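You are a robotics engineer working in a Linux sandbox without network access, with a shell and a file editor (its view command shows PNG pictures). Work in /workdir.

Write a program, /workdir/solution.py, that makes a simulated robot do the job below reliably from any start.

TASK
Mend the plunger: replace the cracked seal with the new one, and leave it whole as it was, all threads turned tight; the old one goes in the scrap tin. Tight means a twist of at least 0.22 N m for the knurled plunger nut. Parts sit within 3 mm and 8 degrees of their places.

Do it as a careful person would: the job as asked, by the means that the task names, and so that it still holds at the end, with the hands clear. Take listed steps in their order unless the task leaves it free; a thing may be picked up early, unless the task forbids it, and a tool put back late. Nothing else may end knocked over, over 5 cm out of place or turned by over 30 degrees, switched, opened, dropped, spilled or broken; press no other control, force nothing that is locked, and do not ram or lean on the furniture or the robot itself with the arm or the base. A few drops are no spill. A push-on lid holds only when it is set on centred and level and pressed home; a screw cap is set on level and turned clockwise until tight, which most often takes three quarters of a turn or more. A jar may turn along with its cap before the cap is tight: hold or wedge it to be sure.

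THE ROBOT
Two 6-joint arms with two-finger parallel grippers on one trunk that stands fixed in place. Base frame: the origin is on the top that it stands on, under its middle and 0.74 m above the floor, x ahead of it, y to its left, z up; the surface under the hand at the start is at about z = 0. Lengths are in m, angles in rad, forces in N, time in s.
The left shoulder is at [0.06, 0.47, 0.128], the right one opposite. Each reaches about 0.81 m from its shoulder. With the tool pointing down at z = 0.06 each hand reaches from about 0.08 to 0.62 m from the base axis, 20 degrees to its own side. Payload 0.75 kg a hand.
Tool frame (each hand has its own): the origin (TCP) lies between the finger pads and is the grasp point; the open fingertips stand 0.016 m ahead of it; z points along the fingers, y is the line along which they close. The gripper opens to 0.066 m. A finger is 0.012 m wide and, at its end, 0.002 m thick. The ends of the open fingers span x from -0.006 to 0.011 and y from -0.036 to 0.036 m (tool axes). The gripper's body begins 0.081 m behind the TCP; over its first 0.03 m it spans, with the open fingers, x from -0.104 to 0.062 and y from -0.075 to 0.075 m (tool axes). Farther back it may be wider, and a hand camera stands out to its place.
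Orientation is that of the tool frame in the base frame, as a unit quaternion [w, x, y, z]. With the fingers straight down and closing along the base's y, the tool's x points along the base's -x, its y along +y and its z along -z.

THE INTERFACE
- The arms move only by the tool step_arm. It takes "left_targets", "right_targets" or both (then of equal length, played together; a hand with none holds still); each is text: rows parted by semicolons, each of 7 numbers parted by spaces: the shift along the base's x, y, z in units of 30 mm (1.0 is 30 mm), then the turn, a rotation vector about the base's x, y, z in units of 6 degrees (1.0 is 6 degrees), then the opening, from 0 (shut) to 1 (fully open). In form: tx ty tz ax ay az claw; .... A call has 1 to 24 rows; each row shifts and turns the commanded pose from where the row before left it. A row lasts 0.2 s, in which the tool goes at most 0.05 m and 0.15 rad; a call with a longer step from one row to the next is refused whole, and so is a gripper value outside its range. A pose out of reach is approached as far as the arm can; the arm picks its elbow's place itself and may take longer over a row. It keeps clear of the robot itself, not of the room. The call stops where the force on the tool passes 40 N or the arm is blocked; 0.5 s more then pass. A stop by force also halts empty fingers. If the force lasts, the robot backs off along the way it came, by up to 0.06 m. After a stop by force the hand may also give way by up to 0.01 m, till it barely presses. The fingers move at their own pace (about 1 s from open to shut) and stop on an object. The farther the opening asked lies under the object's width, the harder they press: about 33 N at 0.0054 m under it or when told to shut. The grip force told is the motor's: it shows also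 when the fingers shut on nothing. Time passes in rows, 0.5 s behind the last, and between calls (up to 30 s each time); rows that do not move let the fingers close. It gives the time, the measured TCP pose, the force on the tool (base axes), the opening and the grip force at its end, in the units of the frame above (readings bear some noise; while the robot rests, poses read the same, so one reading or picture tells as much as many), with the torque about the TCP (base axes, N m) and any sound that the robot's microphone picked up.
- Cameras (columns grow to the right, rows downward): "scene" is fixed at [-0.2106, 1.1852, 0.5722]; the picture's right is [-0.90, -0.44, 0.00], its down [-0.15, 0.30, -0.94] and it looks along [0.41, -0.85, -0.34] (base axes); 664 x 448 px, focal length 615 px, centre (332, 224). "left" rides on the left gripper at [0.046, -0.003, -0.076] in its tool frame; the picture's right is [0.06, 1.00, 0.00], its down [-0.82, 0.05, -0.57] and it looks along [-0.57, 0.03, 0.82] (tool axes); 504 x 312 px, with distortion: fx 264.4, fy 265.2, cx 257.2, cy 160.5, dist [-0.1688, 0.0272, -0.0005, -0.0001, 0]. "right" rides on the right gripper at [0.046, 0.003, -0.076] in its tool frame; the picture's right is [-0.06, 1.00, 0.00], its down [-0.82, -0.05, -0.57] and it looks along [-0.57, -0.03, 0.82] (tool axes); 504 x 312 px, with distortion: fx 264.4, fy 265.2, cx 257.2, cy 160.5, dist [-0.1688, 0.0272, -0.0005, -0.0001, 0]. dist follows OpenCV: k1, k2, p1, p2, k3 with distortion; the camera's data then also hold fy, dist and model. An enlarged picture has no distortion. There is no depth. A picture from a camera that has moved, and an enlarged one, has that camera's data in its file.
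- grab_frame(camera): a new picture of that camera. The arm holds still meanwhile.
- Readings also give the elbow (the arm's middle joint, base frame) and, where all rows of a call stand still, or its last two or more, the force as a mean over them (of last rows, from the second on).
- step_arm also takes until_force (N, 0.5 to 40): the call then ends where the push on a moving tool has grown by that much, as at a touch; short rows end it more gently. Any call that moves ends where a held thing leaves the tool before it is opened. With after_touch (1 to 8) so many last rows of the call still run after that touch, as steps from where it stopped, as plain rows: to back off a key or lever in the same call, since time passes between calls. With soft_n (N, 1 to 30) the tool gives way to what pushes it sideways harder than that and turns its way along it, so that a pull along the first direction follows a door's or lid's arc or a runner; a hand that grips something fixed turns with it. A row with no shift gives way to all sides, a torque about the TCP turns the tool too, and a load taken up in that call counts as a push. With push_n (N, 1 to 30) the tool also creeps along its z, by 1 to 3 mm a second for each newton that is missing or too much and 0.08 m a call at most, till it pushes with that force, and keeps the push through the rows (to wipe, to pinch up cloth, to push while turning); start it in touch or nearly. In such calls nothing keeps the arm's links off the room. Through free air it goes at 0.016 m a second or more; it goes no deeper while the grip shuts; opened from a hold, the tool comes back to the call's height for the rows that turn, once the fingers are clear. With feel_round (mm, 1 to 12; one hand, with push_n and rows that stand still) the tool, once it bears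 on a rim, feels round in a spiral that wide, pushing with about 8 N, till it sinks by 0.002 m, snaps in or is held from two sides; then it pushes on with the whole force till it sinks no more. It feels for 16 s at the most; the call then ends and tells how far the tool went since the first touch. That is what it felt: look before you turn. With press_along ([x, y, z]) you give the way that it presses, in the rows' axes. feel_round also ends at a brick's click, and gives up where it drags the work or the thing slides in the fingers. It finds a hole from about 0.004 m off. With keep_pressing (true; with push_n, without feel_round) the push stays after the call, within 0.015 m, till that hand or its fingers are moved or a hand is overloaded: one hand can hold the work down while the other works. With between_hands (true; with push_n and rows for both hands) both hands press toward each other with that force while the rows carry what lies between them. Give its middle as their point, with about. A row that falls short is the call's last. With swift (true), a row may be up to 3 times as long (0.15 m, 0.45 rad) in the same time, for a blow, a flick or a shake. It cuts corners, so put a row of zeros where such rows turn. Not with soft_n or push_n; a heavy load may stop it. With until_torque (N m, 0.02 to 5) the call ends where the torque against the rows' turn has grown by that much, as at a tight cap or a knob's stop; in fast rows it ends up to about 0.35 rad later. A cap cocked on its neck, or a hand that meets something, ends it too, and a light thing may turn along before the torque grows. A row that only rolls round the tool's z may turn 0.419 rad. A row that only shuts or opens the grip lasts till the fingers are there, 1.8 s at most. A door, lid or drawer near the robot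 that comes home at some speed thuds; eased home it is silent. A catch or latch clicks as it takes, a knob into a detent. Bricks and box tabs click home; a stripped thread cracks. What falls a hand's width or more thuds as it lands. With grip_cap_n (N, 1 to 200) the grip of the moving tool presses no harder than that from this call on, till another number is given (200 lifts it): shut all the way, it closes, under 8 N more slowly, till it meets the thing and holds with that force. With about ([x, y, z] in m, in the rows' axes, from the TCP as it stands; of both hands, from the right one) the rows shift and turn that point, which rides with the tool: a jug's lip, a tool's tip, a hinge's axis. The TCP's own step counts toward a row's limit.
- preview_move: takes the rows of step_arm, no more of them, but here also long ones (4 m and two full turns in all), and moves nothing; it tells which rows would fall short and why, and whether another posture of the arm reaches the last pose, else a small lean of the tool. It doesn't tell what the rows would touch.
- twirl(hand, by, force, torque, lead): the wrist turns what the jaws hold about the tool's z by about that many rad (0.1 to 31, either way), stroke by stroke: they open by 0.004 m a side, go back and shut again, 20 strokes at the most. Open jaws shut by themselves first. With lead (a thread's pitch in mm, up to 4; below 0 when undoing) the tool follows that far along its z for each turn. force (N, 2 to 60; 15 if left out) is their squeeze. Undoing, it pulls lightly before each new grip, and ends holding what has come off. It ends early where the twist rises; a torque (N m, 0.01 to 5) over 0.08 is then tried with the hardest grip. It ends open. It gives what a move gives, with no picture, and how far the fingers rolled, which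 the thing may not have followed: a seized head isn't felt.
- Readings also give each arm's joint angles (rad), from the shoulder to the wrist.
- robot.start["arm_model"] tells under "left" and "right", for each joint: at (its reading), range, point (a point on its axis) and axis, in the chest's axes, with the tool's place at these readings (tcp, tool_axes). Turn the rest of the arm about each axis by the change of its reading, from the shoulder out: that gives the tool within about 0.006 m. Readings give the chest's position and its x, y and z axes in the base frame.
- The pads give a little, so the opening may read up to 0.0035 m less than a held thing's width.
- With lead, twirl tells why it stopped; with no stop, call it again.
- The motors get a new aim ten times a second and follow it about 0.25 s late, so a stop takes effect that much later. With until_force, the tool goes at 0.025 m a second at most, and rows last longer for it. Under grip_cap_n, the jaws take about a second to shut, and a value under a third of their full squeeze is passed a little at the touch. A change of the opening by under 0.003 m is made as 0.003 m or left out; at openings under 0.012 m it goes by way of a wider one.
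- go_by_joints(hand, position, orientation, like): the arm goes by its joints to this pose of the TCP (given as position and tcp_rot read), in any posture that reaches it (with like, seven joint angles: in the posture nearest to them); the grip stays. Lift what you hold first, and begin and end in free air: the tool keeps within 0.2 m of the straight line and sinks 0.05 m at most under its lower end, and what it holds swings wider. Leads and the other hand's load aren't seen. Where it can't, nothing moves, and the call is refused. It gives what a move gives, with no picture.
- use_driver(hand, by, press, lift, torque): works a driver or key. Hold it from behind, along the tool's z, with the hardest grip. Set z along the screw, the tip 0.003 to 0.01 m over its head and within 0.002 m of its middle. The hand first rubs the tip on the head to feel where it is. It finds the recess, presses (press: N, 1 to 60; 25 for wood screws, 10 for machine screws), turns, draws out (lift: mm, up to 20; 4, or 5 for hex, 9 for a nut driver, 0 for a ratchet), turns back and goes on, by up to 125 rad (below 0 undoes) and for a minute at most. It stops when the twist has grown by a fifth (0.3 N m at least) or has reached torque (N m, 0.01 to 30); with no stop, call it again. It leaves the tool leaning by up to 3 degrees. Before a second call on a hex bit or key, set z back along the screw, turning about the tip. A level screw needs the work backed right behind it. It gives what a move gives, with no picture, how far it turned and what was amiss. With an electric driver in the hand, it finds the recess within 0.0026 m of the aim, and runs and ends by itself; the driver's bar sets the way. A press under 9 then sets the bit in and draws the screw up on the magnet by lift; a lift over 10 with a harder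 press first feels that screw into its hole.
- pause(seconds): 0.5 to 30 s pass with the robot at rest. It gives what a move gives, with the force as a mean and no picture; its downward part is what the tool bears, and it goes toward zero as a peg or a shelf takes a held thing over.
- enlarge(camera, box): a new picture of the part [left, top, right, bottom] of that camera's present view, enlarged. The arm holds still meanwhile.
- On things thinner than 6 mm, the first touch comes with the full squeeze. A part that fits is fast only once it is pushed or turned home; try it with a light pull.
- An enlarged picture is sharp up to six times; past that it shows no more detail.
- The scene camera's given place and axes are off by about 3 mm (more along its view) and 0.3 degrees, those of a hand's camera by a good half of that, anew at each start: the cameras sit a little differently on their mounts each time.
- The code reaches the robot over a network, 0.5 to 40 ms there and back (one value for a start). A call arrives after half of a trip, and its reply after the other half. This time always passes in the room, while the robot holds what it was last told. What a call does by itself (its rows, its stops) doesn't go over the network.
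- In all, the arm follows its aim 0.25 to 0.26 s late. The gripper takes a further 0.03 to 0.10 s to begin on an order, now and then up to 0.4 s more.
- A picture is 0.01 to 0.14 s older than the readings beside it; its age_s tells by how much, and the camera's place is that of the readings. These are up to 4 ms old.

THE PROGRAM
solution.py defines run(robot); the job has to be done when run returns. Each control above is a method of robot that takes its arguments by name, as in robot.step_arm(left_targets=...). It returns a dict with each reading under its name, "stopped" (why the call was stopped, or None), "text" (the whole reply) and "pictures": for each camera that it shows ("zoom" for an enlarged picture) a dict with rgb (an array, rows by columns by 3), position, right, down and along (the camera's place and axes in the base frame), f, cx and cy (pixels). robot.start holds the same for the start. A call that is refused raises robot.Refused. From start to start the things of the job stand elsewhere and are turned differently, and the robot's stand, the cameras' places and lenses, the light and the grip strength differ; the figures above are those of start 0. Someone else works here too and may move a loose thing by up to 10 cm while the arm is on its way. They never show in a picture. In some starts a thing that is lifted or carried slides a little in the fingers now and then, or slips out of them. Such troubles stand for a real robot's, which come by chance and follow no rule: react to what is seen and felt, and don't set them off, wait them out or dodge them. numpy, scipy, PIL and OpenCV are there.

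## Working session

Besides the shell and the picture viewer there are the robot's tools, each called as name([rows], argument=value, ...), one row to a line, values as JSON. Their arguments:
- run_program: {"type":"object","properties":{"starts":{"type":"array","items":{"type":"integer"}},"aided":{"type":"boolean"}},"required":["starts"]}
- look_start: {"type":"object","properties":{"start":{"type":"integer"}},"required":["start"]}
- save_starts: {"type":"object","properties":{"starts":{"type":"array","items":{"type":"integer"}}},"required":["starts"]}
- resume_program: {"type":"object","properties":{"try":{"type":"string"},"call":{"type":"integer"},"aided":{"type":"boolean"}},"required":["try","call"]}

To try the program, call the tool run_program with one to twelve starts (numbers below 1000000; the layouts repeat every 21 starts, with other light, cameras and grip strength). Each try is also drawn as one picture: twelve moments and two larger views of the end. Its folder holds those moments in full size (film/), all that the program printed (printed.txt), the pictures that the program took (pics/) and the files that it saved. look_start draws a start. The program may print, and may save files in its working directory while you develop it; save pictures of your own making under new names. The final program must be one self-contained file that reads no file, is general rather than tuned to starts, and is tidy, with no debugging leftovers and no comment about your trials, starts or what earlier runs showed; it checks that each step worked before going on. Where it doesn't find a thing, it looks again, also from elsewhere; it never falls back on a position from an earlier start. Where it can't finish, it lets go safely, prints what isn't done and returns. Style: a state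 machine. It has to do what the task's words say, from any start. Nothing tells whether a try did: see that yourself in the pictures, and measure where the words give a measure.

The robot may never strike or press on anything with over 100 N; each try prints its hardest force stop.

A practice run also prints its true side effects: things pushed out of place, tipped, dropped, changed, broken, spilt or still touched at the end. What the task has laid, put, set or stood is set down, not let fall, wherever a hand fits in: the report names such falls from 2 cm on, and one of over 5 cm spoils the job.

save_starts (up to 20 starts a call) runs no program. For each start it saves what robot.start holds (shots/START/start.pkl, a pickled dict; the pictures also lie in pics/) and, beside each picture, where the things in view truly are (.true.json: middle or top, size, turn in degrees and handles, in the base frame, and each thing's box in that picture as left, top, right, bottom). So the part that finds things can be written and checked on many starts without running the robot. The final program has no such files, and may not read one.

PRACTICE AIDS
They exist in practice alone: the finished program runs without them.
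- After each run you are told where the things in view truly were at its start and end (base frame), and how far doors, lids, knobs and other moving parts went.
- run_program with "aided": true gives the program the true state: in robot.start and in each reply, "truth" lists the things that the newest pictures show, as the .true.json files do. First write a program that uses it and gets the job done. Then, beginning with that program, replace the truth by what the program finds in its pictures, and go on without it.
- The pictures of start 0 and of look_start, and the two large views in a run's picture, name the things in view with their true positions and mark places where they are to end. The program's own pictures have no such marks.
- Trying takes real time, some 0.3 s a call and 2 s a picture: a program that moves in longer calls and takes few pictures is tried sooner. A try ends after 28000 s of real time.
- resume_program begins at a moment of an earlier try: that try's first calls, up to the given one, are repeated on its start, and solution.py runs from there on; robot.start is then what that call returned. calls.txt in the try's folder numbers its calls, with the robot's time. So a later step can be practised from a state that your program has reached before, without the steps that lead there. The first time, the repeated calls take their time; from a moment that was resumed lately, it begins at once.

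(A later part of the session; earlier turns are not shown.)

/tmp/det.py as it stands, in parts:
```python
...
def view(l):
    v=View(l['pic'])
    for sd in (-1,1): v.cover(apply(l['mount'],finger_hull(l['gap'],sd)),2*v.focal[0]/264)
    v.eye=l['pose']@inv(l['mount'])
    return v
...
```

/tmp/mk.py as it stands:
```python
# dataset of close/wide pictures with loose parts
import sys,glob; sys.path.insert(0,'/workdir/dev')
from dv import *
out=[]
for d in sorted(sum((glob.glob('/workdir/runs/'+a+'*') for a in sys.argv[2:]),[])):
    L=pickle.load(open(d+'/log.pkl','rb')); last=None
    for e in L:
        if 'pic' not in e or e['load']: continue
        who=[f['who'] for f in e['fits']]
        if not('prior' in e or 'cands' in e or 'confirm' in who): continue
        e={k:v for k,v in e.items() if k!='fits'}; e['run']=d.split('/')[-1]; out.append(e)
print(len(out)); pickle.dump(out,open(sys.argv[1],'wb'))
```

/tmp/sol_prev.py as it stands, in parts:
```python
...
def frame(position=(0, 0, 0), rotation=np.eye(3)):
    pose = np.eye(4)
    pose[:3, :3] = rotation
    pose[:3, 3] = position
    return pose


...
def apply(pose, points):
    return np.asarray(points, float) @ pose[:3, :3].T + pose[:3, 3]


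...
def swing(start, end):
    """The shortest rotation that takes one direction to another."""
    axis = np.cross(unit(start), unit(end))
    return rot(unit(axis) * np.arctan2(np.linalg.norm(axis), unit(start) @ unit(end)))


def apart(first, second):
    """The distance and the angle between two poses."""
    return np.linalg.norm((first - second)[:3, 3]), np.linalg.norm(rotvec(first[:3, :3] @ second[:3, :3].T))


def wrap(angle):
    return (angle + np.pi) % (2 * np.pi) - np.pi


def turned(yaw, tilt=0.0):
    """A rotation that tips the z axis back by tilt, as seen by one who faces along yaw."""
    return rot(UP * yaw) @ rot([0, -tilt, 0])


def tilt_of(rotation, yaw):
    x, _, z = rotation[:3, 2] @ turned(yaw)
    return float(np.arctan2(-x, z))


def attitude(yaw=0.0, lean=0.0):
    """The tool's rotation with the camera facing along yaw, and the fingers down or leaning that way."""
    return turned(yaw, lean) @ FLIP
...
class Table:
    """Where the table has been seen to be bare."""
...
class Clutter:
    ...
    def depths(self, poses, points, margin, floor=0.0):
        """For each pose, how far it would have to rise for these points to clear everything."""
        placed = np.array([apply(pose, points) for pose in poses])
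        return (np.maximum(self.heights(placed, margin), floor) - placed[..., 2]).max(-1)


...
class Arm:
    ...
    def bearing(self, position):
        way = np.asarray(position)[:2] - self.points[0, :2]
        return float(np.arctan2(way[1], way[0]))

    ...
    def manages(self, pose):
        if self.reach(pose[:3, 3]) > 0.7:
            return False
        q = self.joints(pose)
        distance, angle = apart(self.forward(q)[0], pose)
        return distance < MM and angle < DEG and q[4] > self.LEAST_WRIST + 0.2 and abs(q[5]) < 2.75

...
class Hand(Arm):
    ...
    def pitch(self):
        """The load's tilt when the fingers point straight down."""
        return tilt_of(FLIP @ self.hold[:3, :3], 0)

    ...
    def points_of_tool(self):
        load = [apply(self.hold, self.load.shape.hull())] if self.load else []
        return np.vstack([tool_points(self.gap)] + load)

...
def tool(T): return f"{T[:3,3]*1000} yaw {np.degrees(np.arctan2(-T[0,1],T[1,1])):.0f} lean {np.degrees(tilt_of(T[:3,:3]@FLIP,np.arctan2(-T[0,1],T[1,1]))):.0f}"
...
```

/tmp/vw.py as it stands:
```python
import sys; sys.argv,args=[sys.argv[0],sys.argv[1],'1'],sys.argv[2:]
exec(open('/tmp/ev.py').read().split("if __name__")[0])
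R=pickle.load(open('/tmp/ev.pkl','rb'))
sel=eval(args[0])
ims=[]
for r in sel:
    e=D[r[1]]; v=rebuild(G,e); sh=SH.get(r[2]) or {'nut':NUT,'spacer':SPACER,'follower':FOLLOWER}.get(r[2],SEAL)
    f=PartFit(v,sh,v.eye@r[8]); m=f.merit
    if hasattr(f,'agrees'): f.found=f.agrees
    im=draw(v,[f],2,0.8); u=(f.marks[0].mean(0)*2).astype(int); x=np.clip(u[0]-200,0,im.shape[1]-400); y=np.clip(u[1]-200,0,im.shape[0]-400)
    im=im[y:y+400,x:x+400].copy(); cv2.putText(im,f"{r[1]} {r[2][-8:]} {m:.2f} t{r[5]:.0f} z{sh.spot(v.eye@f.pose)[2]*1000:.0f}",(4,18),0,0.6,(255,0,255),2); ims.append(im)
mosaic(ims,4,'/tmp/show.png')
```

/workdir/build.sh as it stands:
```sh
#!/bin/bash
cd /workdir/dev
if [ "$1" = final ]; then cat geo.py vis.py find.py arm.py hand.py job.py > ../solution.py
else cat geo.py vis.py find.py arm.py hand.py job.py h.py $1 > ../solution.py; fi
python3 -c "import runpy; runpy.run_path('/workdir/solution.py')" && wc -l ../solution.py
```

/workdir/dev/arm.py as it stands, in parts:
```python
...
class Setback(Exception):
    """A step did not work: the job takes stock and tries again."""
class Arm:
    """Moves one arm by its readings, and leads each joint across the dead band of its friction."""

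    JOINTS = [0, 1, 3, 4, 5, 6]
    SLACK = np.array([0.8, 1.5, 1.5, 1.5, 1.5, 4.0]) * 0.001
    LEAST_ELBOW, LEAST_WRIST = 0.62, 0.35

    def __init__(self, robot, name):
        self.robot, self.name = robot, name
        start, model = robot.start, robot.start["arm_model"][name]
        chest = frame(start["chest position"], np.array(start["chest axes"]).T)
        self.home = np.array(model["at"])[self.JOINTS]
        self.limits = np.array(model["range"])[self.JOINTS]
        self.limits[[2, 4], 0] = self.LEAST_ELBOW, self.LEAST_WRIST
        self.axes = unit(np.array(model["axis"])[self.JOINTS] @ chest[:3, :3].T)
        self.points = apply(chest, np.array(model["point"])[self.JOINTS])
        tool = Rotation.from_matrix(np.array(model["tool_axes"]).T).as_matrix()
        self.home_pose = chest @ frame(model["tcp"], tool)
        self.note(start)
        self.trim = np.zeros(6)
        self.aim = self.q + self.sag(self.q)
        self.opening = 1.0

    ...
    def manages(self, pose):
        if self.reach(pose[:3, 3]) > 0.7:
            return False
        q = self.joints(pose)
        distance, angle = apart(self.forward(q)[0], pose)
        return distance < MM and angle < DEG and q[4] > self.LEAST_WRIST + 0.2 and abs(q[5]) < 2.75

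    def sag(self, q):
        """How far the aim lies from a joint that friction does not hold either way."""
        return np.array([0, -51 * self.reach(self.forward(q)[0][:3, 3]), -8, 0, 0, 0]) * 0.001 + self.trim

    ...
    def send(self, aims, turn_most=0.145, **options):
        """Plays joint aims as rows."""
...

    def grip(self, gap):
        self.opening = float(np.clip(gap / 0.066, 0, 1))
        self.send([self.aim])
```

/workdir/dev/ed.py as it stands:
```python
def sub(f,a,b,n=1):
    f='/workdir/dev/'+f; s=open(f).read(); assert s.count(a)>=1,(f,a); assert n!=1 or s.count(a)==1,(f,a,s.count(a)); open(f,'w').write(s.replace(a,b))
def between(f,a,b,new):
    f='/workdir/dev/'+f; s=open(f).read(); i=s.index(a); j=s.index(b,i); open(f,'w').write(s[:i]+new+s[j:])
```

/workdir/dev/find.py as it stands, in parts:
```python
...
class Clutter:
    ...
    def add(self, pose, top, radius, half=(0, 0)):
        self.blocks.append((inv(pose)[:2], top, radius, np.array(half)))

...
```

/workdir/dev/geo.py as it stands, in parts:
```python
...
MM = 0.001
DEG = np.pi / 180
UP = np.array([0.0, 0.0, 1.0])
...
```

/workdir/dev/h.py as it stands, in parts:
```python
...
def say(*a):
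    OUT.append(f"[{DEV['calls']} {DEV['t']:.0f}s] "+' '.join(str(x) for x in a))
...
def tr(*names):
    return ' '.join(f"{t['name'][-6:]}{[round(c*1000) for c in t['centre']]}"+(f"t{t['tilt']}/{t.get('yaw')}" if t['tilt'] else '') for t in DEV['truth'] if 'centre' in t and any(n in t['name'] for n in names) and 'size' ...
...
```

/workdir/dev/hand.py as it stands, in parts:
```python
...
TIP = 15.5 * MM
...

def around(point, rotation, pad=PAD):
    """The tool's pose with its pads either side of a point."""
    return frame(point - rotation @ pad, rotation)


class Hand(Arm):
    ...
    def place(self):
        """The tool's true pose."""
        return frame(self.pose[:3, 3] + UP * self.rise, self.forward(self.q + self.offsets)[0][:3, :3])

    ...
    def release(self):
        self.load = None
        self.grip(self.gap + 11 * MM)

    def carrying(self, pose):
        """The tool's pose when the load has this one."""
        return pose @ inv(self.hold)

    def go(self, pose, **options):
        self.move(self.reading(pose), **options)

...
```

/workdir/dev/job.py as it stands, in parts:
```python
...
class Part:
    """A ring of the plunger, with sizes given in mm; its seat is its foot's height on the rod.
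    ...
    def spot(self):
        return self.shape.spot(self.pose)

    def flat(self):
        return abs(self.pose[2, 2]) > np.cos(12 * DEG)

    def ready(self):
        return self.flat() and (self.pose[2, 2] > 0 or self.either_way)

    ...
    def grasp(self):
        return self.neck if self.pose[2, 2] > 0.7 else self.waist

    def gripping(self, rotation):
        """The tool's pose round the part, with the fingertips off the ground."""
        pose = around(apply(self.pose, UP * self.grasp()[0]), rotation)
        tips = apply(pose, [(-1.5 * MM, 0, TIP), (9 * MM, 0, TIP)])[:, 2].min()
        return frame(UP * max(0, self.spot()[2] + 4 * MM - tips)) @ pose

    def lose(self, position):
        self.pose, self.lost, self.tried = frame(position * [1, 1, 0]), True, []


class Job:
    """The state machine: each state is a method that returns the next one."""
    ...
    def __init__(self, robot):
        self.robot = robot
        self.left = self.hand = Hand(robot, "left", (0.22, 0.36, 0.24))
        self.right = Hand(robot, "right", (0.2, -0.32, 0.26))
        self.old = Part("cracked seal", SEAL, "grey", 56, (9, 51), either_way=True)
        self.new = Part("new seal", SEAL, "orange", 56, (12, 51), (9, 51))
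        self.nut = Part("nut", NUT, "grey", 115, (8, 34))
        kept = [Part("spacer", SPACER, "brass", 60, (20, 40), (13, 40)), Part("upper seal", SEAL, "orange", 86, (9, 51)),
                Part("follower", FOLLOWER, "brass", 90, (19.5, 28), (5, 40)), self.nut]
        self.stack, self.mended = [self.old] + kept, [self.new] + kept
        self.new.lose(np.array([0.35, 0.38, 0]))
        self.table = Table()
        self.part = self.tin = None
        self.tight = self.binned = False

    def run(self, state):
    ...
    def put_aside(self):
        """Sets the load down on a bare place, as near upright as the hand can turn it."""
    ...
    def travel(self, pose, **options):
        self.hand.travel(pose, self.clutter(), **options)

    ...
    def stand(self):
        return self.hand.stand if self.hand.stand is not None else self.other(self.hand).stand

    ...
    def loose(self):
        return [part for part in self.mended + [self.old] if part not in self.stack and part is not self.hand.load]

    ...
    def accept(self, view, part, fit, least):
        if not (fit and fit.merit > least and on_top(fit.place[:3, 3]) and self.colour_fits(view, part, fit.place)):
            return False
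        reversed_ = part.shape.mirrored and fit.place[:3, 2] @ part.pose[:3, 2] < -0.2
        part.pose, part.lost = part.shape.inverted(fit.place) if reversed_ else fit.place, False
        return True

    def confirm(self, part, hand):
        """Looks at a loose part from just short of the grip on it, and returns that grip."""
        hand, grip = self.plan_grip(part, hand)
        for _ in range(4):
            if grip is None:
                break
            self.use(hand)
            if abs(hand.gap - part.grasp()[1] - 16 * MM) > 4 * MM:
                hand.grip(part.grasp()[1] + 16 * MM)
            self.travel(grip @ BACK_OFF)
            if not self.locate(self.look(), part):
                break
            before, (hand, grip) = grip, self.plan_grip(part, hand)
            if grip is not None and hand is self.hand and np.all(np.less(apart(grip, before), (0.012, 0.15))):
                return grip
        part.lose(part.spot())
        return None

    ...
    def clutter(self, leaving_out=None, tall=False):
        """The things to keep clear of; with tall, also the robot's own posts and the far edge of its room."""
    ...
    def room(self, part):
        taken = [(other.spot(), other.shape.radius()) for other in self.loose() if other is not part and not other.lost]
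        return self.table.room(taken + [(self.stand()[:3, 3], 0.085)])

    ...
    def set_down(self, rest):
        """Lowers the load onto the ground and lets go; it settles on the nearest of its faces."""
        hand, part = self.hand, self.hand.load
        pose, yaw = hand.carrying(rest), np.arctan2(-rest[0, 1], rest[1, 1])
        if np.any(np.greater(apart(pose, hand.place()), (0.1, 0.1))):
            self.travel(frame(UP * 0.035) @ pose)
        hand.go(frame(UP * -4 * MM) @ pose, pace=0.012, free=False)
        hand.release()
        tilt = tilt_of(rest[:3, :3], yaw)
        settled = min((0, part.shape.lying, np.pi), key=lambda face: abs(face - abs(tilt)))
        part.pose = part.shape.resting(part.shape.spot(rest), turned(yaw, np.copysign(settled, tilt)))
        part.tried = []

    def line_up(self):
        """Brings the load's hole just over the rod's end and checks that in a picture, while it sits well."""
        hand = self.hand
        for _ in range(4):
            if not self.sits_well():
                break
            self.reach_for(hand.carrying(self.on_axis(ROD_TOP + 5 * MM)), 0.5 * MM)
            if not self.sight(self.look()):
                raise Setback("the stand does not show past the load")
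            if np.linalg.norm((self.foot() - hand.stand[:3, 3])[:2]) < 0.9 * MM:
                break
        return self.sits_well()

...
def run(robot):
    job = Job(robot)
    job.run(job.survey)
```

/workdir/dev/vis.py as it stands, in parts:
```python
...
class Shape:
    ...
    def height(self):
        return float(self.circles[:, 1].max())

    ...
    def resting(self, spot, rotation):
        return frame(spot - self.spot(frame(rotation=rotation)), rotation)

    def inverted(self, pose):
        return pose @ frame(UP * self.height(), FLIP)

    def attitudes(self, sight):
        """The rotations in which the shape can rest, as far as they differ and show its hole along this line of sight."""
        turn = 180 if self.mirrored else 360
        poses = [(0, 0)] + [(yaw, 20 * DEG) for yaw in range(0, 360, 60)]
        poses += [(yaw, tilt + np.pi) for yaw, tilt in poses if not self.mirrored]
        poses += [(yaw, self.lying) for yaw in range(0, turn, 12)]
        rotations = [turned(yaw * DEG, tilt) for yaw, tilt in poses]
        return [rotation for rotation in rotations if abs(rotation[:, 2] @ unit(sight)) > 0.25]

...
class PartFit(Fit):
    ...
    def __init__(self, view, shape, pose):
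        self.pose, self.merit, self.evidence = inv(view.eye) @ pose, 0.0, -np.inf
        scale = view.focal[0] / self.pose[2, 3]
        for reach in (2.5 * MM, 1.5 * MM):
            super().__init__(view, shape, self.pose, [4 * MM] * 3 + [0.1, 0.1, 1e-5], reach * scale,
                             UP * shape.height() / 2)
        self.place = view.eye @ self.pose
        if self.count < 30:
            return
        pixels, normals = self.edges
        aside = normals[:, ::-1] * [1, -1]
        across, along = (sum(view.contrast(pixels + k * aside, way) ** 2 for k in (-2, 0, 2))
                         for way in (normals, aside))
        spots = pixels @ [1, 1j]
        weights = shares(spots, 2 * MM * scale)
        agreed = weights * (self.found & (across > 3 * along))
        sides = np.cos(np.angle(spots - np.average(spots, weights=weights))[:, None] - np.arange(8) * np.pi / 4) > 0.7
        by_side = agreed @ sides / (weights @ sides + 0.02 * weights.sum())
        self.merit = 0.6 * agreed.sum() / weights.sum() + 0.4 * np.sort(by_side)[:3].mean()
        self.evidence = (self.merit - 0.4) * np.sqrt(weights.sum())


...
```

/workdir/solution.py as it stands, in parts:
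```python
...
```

resume_program(try="015_start31", call=98, aided=true)

```text
start 31: the program crashed; ended at 151 s after 1 calls; force stops 0; side effects: plunger nut is still touched; picture: runs/016_start31/film.png
truly, at the start (base frame, m): plunger stand middle [0.394, 0.141, 0.065], turned -86.0 degrees; seal middle [0.322, 0.287, 0.017], turned -2.0 degrees; brass spacer middle [0.394, 0.141, 0.073], turned -86.0 degrees; seal middle [0.394, 0.141, 0.094], turned -86.0 degrees; brass follower middle [0.394, 0.141, 0.102], turned -86.0 degrees; knurled plunger nut middle [0.394, 0.141, 0.123], turned -86.0 degrees; cracked seal middle [0.394, 0.141, 0.064], turned -86.0 degrees; scrap tin top [0.399, -0.036, 0.004], turned -101.0 degrees; scrap tin middle [0.399, -0.036, 0.018], turned -101.0 degrees; plunger parts board middle [0.333, 0.39, 0.008], turned -90.0 degrees; plunger leaflet middle [0.591, 0.029, 0.133], turned -90.0 degrees
truly, at the end (base frame, m): plunger stand middle [0.394, 0.141, 0.065], turned -86.0 degrees; seal middle [0.322, 0.287, 0.017], turned -2.0 degrees; brass spacer middle [0.394, 0.141, 0.073], turned -86.0 degrees; seal middle [0.394, 0.141, 0.094], turned -86.0 degrees; brass follower middle [0.394, 0.141, 0.103], turned -86.0 degrees; knurled plunger nut middle [0.183, 0.157, 0.009], turned -147.0 degrees; cracked seal middle [0.394, 0.141, 0.064], turned -86.0 degrees; scrap tin top [0.399, -0.036, 0.004], turned -101.0 degrees; plunger parts board middle [0.333, 0.39, 0.008], turned -90.0 degrees; scrap tin middle [0.399, -0.036, 0.018], turned -101.0 degrees; brown shorts middle [0.311, -0.482, 0.032], its own corners (two of the hem, then the upper outer ends) [[0.268, -0.443, 0.001], [0.288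, -0.55, 0.001], [0.316, -0.561, 0.023], [0.225, -0.45, 0.001]], the middle of its top edge [0.324, -0.562, 0.051], 21% lying open; plunger leaflet middle [0.591, 0.029, 0.133], turned -90.0 degrees
Traceback (most recent call last):
  File "solution.py", line 4, in run
    P=np.array(r['left_position'])-np.array(p['position'])
               ~^^^^^^^^^^^^^^^^^
KeyError: 'left_position'
```

```bash
cd /workdir; sed -i "s/np.array(r\['left_position'\])/np.array(robot.start['left_position'])/" solution.py
```

```text
(no output)
```

resume_program(try="015_start31", call=98, aided=true)

```text
start 31: the program ran to its end; ended at 151 s after 3 calls; force stops 0; side effects: plunger nut is still touched; picture: runs/017_start31/film.png
truly, at the start (base frame, m): plunger stand middle [0.394, 0.141, 0.065], turned -86.0 degrees; seal middle [0.322, 0.287, 0.017], turned -2.0 degrees; brass spacer middle [0.394, 0.141, 0.073], turned -86.0 degrees; seal middle [0.394, 0.141, 0.094], turned -86.0 degrees; brass follower middle [0.394, 0.141, 0.102], turned -86.0 degrees; knurled plunger nut middle [0.394, 0.141, 0.123], turned -86.0 degrees; cracked seal middle [0.394, 0.141, 0.064], turned -86.0 degrees; scrap tin top [0.399, -0.036, 0.004], turned -101.0 degrees; scrap tin middle [0.399, -0.036, 0.018], turned -101.0 degrees; plunger parts board middle [0.333, 0.39, 0.008], turned -90.0 degrees; plunger leaflet middle [0.591, 0.029, 0.133], turned -90.0 degrees
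truly, at the end (base frame, m): plunger stand middle [0.394, 0.141, 0.065], turned -86.0 degrees; seal middle [0.322, 0.287, 0.017], turned -2.0 degrees; brass spacer middle [0.394, 0.141, 0.073], turned -86.0 degrees; seal middle [0.394, 0.141, 0.094], turned -86.0 degrees; brass follower middle [0.394, 0.141, 0.103], turned -86.0 degrees; knurled plunger nut middle [0.183, 0.157, 0.01], turned -147.0 degrees; cracked seal middle [0.394, 0.141, 0.064], turned -86.0 degrees; scrap tin top [0.399, -0.036, 0.004], turned -101.0 degrees; plunger parts board middle [0.333, 0.39, 0.008], turned -90.0 degrees; scrap tin middle [0.399, -0.036, 0.018], turned -101.0 degrees; brown shorts middle [0.311, -0.482, 0.032], its own corners (two of the hem, then the upper outer ends) [[0.268, -0.443, 0.001], [0.288, -0.55, 0.001], [0.316, -0.561, 0.023], [0.225, -0.45, 0.001]], the middle of its top edge [0.324, -0.562, 0.051], 21% lying open; plunger leaflet middle [0.591, 0.029, 0.133], turned -90.0 degrees
[('knurled plunger nut', [0.183, 0.157, 0.01], 175)] [0.1965 0.2441 0.0301]
```

View /workdir/runs/017_start31/two.png

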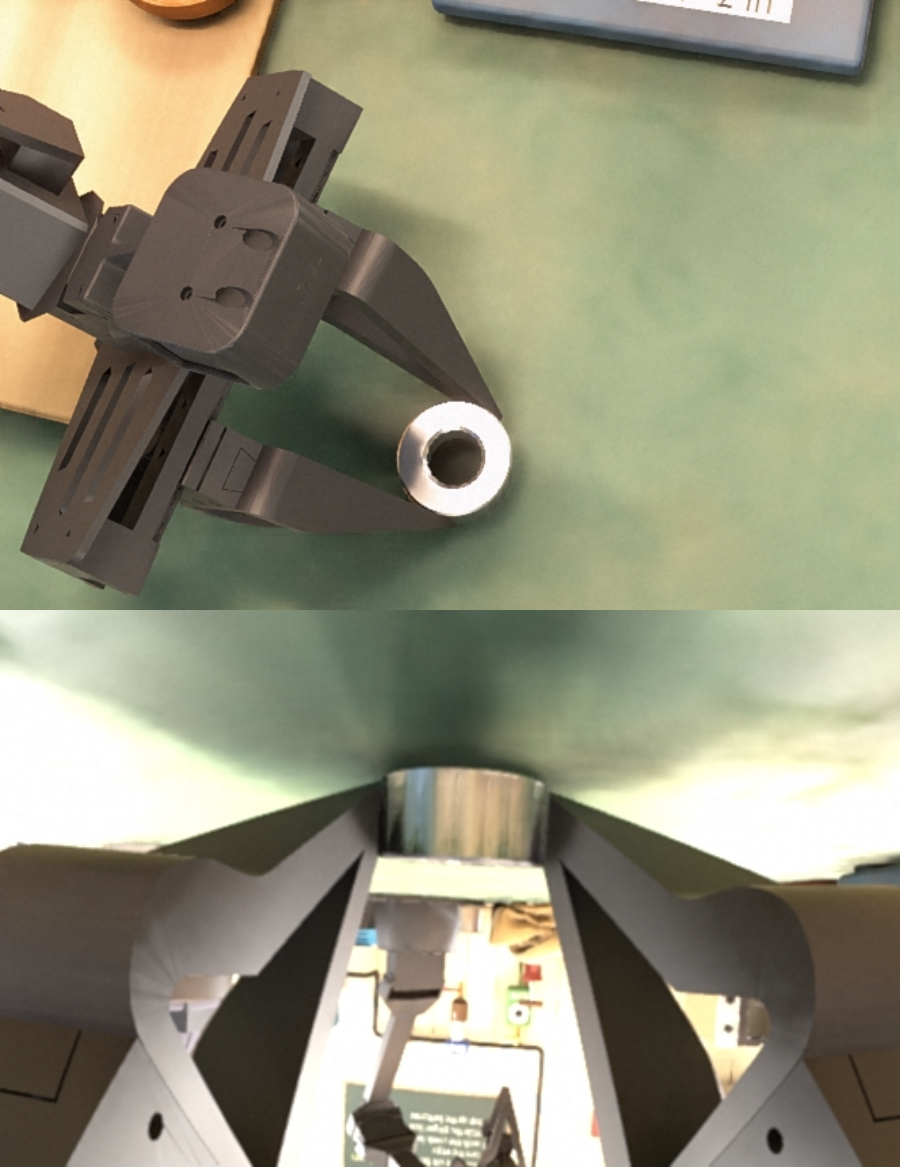

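```bash
cd /workdir; cat > /tmp/e1.py <<'E'
import sys; sys.path.insert(0,'/workdir/dev')
from ed import *
# flat poses snap
sub('vis.py','''    def attitudes(self, sight):''','''    def levelled(self, pose):
        """The pose laid flat about the shape's middle, if it is near that."""
        if abs(pose[2, 2]) < np.cos(14 * DEG):
            return pose
        middle = UP * self.height() / 2
        return frame(apply(pose, middle), swing(pose[:3, 2], UP * pose[2, 2]) @ pose[:3, :3]) @ frame(-middle)

    def attitudes(self, sight):''')
sub('vis.py','''[4 * MM] * 3 + [0.1, 0.1, 1e-5], reach * scale,
                             UP * shape.height() / 2)''','''spread, reach * scale, UP * shape.height() / 2)''')
sub('vis.py','''        scale = view.focal[0] / self.pose[2, 3]
''','''        scale, flat = view.focal[0] / self.pose[2, 3], abs(pose[2, 2]) > 0.99
        spread = [4 * MM] * 3 + [0.04 if flat else 0.1] * 2 + [1e-5]
''')
sub('vis.py','''        self.evidence = (self.merit - 0.4) * np.sqrt(weights.sum())''','''        self.evidence = (self.merit - (0.37 if flat else 0.4)) * np.sqrt(weights.sum())''')
sub('job.py','''        part.pose, part.lost = part.shape.inverted(fit.place) if reversed_ else fit.place, False''',
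'''        part.pose, part.lost = part.shape.levelled(part.shape.inverted(fit.place) if reversed_ else fit.place), False''')
sub('job.py','''        return abs(self.pose[2, 2]) > np.cos(12 * DEG)''','''        return abs(self.pose[2, 2]) > 0.99''')
sub('job.py','''        part.lose(part.spot())
        return None''','''        part.lost, part.tried = True, []
        return None''')
# elbow
sub('arm.py','''    LEAST_ELBOW, LEAST_WRIST = 0.62, 0.35''','''    LEAST_ELBOW, MOST_ELBOW, LEAST_WRIST = 0.62, 2.6, 0.35''')
sub('arm.py','''        self.limits[[2, 4], 0] = self.LEAST_ELBOW, self.LEAST_WRIST
''','''        self.limits[2], self.limits[4, 0] = (self.LEAST_ELBOW, self.MOST_ELBOW), self.LEAST_WRIST
''')
sub('arm.py','''        return distance < MM and angle < DEG and q[4] > self.LEAST_WRIST + 0.2 and abs(q[5]) < 2.75''',
'''        at_ease = q[2] < self.MOST_ELBOW - 0.1 and q[4] > self.LEAST_WRIST + 0.2 and abs(q[5]) < 2.75
        return distance < MM and angle < DEG and at_ease''')
sub('arm.py','''    def grip(self, gap):''','''    def relax(self):
        """Stops pressing on what the tool touches."""
        self.send([self.q + self.sag(self.q)])

    def grip(self, gap):''')
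sub('hand.py','''def around(point''','''def off_ground(pose, ground):
    """The tool's pose, raised till the fingertips are clear of the ground."""
    tips = apply(pose, [(-1.5 * MM, 0, TIP), (9 * MM, 0, TIP)])[:, 2].min()
    return frame(UP * max(0, ground + 4 * MM - tips)) @ pose


def around(point''')
between('job.py','''        """The tool's pose round the part, with''','''    def lose(''','''        return off_ground(around(apply(self.pose, UP * self.grasp()[0]), rotation), self.spot()[2])

''')
between('job.py','''        pose, yaw = hand.carrying(rest), np.arctan2''','''    def line_up(''','''        spot, yaw = part.shape.spot(rest), np.arctan2(-rest[0, 1], rest[1, 1])
        pose, tilt = off_ground(hand.carrying(rest), spot[2]), tilt_of(rest[:3, :3], yaw)
        if np.any(np.greater(apart(pose, hand.place()), (0.1, 0.1))):
            self.travel(frame(UP * 0.035) @ pose)
        hand.go(frame(UP * -4 * MM) @ pose, pace=0.012, free=False)
        if hand.place()[2, 3] > pose[2, 3] + 0.022:
            self.blocked.append(spot)
            raise Setback(f"the {part.name} does not get down to the ground")
        settled = min((0, part.shape.lying, np.pi), key=lambda face: abs(face - abs(tilt)))
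        part.pose, part.tried = part.shape.resting(spot, turned(yaw, np.copysign(settled, tilt))), []
        hand.relax()
        hand.release()

''')
sub('job.py','''        self.table = Table()
''','''        self.table, self.blocked = Table(), []
''')
sub('job.py','''        return self.table.room(taken + [(self.stand()[:3, 3], 0.085)])''','''        return self.table.room(taken + [(self.stand()[:3, 3], 0.085)] + [(spot, 0.02) for spot in self.blocked])''')
E
python3 /tmp/e1.py; python3 /tmp/mk.py /tmp/ds15.pkl 015; cat dev/dv.py
```

```text
431
import numpy as np, cv2, json, pickle
from PIL import Image
from scipy.spatial.transform import Rotation as Rot
np.set_printoptions(precision=2,suppress=True,linewidth=200)
def loadpic(base):
    d=json.load(open(base+'.json')); d['rgb']=np.array(Image.open(base+'.png').convert('RGB'))
    for k in ['position','right','down','along']: d[k]=np.array(d[k])
    return d
def proj(d,P):
    R=np.stack([d['right'],d['down'],d['along']],1)
    Q=(np.atleast_2d(P)-d['position'])@R
    return Q[:,:2]/Q[:,2:]*[d['f'],d.get('fy',d['f'])]+[d['cx'],d['cy']]
def mosaic(ims,cols,path,scale=1):
    h=max(i.shape[0] for i in ims);w=max(i.shape[1] for i in ims)
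    rows=(len(ims)+cols-1)//cols
    W=np.zeros((h*rows,w*cols,3),np.uint8)
    for j,i in enumerate(ims): W[(j//cols)*h:(j//cols)*h+i.shape[0],(j%cols)*w:(j%cols)*w+i.shape[1]]=i
    if scale!=1: W=cv2.resize(W,None,fx=scale,fy=scale,interpolation=cv2.INTER_AREA if scale<1 else cv2.INTER_CUBIC)
    Image.fromarray(W).save(path)
def lib(*names):
    g={}
    for n in names: exec(compile(open(f'/workdir/dev/{n}.py').read(),f'/workdir/dev/{n}.py','exec'),g)
    return g
def draw(view,fits,K=2,gamma=0.7,crop=None):
    im=(255*(view.rgb/255.)**gamma).astype(np.uint8).copy()
    im[view.free==0]=im[view.free==0]//2+np.array([0,0,60],np.uint8)
    im=cv2.resize(im,None,fx=K,fy=K,interpolation=cv2.INTER_CUBIC)
    for f in fits:
        if not hasattr(f,'marks'): continue
        for p,ok in zip(f.marks[0],f.found):
            q=(p+0.5)*K-0.5
            cv2.circle(im,(int(round(q[0]*16)),int(round(q[1]*16))),16,(0,255,0) if ok else (255,0,0),-1,cv2.LINE_AA,4)
    if crop: im=im[crop[1]*K:crop[3]*K,crop[0]*K:crop[2]*K]
    return im
def toolpose(r,h='left'):
    w=r[h+'_tcp_rot']; T=np.eye(4); T[:3,:3]=Rot.from_quat([*w[1:],w[0]]).as_matrix(); T[:3,3]=r[h+'_position']; return T
def rebuild(G,e):
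    p=dict(e['pic']); p['rgb']=cv2.imdecode(p.pop('jpg'),1)
    v=G['View'](p); v.eye=e['place']@G['inv'](e['mount'])
    for s in (-1,1): v.cover(G['apply'](e['mount'],G['finger_hull'](e['gap'],s)),0.008*v.focal[0])
    if e['load']:
        sh={'nut':'NUT','spacer':'SPACER','follower':'FOLLOWER'}.get(e['load'],'SEAL')
        v.cover(G['apply'](e['mount']@e['hold'],G[sh].hull()),0.01*v.focal[0])
    return v
```

```bash
cd /workdir; time python3 /tmp/ev.py /tmp/ds15.pkl 2 2>&1 | tail -50
```

```text
wrong 112 015_start13 put_aside 172 ('knurled plunger nut', 0) [ 0.52  2.   44.26 15.96]
wrong 114 015_start13 fetch 176 ('knurled plunger nut', 0) [ 0.45  1.58 43.25 15.85]
wrong 216 015_start20 put_aside 141 ('knurled plunger nut', 180) [ 0.87 15.55  3.28 -9.55]
wrong 226 015_start20 put_aside 173 ('knurled plunger nut', 90) [ 0.09 96.95 20.15  7.36]
wrong 248 015_start3 put_aside 94 ('knurled plunger nut', 0) [ 0.85 16.36  4.27 -6.21]
wrong 254 015_start3 search 110 ('knurled plunger nut', 0) [ 0.84 12.51  5.55 -6.72]
wrong 256 015_start3 put_aside 125 ('knurled plunger nut', 90) [ 0.22 21.97  3.04  4.12]
neg (260, 'follower') [  0.83   0.63 240.02 102.7 ]
neg (262, 'spacer') [  0.86   0.22 167.83  65.87]
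neg (264, 'new seal') [  0.84   0.58 388.88 424.05]
neg (266, 'upper seal') [  0.85   0.48 167.4  150.99]
neg (270, 'follower') [  0.85   0.61 262.84 101.35]
wrong 272 015_start3 put_aside 385 ('knurled plunger nut', 180) [ 0.82 12.18  5.04 -6.41]
wrong 290 015_start3 fetch 518 ('knurled plunger nut', 90) [ 0.15 82.37 21.07  6.36]
wrong 300 015_start31 put_aside 84 ('knurled plunger nut', 90) [  0.11 101.47  27.62   6.45]
wrong 302 015_start31 fetch 88 ('knurled plunger nut', 90) [ 0.17 81.9  41.12  6.92]
wrong 308 015_start31 fetch 130 ('knurled plunger nut', 90) [ 0.15  2.33 10.74  5.  ]
wrong 416 015_start6 put_aside 644 ('knurled plunger nut', 0) [ 0.52 21.18 45.91 13.52]
('WRONG', 'knurled plunger nut', 0) 5 [0.45 0.48 0.52 0.85 0.85]
('WRONG', 'knurled plunger nut', 90) 6 [0.09 0.1  0.15 0.19 0.22]
('WRONG', 'knurled plunger nut', 180) 2 [0.82 0.82 0.85 0.87 0.87]
('neg', 'follower', 0) 2 [0.83 0.84 0.84 0.85 0.85]
('neg', 'new seal', 0) 1 [0.84 0.84 0.84 0.84 0.84]
('neg', 'spacer', 0) 1 [0.86 0.86 0.86 0.86 0.86]
('neg', 'upper seal', 0) 1 [0.85 0.85 0.85 0.85 0.85]
('pos', 'brass follower', 0) 15 [0.79 0.81 0.85 0.9  0.91]
('pos', 'brass spacer', 0) 3 [0.83 0.83 0.86 0.87 0.87]
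('pos', 'cracked seal', 0) 5 [0.72 0.72 0.73 0.78 0.8 ]
('pos', 'knurled plunger nut', 0) 30 [0.68 0.74 0.82 0.88 0.9 ]
('pos', 'knurled plunger nut', 90) 1 [0.71 0.71 0.71 0.71 0.71]
('pos', 'knurled plunger nut', 180) 13 [0.72 0.74 0.83 0.88 0.89]
('pos', 'seal', 0) 139 [0.79 0.85 0.92 0.95 0.96]
('pos', 'seal', 20) 4 [0.87 0.87 0.9  0.96 0.97]
time 1.2713096772608736
real	2m32.055s
user	4m50.361s
sys	0m0.669s
```

```bash
cd /workdir; python3 /tmp/vw.py /tmp/ds15.pkl "[r for r in R if r[0]=='pos' and r[1] in (216,248,254,272,226,256,300,308) and 'nut' in r[2]]"
```

```text
(no output)
```

View /tmp/show.png

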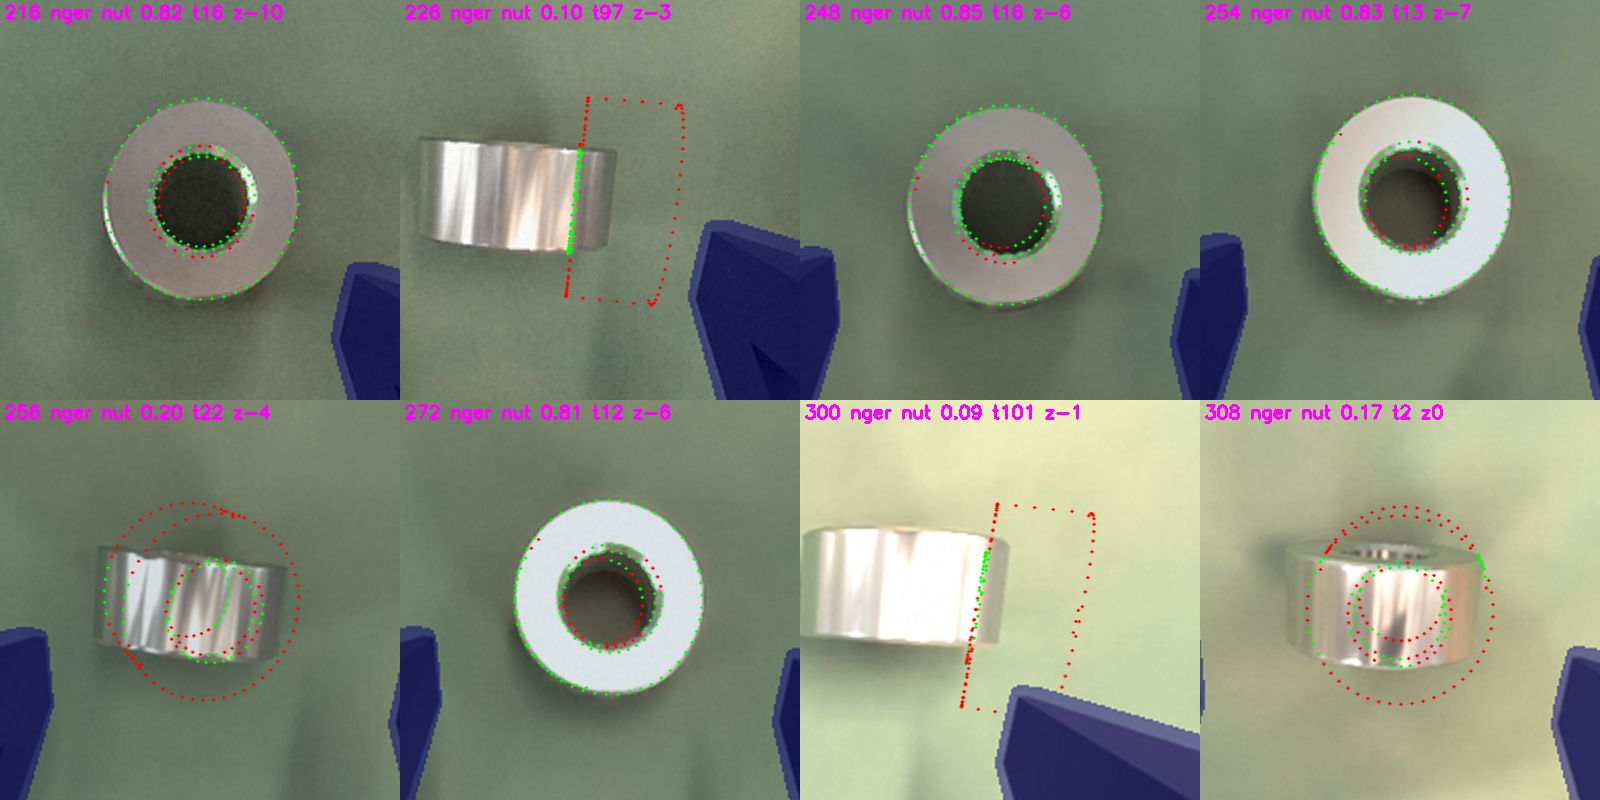

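```bash
cd /workdir; cat > /tmp/e2.py <<'E'
import sys; sys.path.insert(0,'/workdir/dev')
from ed import *
sub('vis.py','''        self.evidence = (self.merit - (0.37 if flat else 0.4)) * np.sqrt(weights.sum())''','''        propped = not flat and abs(pose[2, 2]) > 0.8
        self.evidence = (self.merit - (0.47 if propped else 0.4)) * np.sqrt(weights.sum())''')
sub('job.py','''rotation), self.spot()[2])
''','''rotation), max(self.spot()[2], -2 * MM))
''')
E
python3 /tmp/e2.py
cat > dev/exp9.py <<'E'

# saboteur: one part is turned upside down on the table, another is let fall
INVERT=set()
_askew,_ready=Part.askew,Part.ready
Part.askew=lambda p,t: wrap(t-np.pi) if p.name in INVERT else _askew(p,t)
Part.ready=lambda p: p.pose[2,2]<-0.97 if p.name in INVERT else _ready(p)
def drop(job,rng,leans=(45,85),kinds=[.5,.3,.2],heights=(.09,.15)):
    hand,part=job.hand,job.hand.load; S=job.stand()[:3,3]
    for _ in range(600):
        kind=rng.choice(['table','plate','board'],p=kinds)
        a=rng.uniform(0,2*np.pi)
        spot={'table':np.array([rng.uniform(.16,.3),rng.uniform(-.05,.25),0]),'plate':S+0.055*np.array([np.cos(a),np.sin(a),0]),'board':np.array([rng.uniform(.28,.42),rng.uniform(.28,.4),0])}[kind]
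        pose=frame(spot+UP*rng.uniform(*heights),attitude(hand.bearing(spot)+rng.choice([-1,1])*rng.uniform(.6,1.4),rng.uniform(*leans)*DEG))
        if hand.manages(pose) and job.clutter(tall=True).depths([pose],hand.points_of_tool(),0.01)[0]<-0.012: break
    else: say('NO DROP POSE'); return
    say('DROP',part.name,kind,tool(pose)); job.travel(pose); hand.grip(.066); hand.grip(0)
    raise Setback('dropped by the harness')
def experiment(job,state):
    rng=np.random.default_rng(int(abs(job.left.q).sum()*1e4)+SEED)
    names=['nut','follower','upper seal','spacer','cracked seal','new seal']
    inv_=rng.choice(['nut','follower','upper seal','new seal','none'],p=INVP); rest=[n for n in names if n!=inv_]; rng.shuffle(rest)
    todo=dict(invert={inv_},drop=set(rest[:NDROP+(inv_=='none')])); say('PLAN',todo); print('plan',todo)
    _choose=Job.choose
    def choose(j):
        p=j.hand.load
        if p and p.name in todo['invert']: todo['invert'].clear(); INVERT.add(p.name); say('INVERT',p.name)
        if p and p.name in INVERT and p.name!='nut':
            if j.hand.pitch()>20*DEG: INVERT.clear(); drop(j,rng,(88,100),[1,0,0],(.085,.11))
            else:
                INVERT.clear(); j.put_aside(); INVERT.add(p.name)
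        if p and p.name in todo['drop']: todo['drop'].discard(p.name); drop(j,rng)
        for p in j.loose():
            if p.name in INVERT and not p.lost and p.ready():
                INVERT.clear(); say('INVERTED',p.name,tr(p.name.split()[-1])); p.lose(p.spot())
        return _choose(j)
    Job.choose=choose
    job.run(state)
SEED,NDROP,INVP=2,1,[.0,.5,.25,.25,.0]
E
./build.sh final
```

```text
1675 ../solution.py
```

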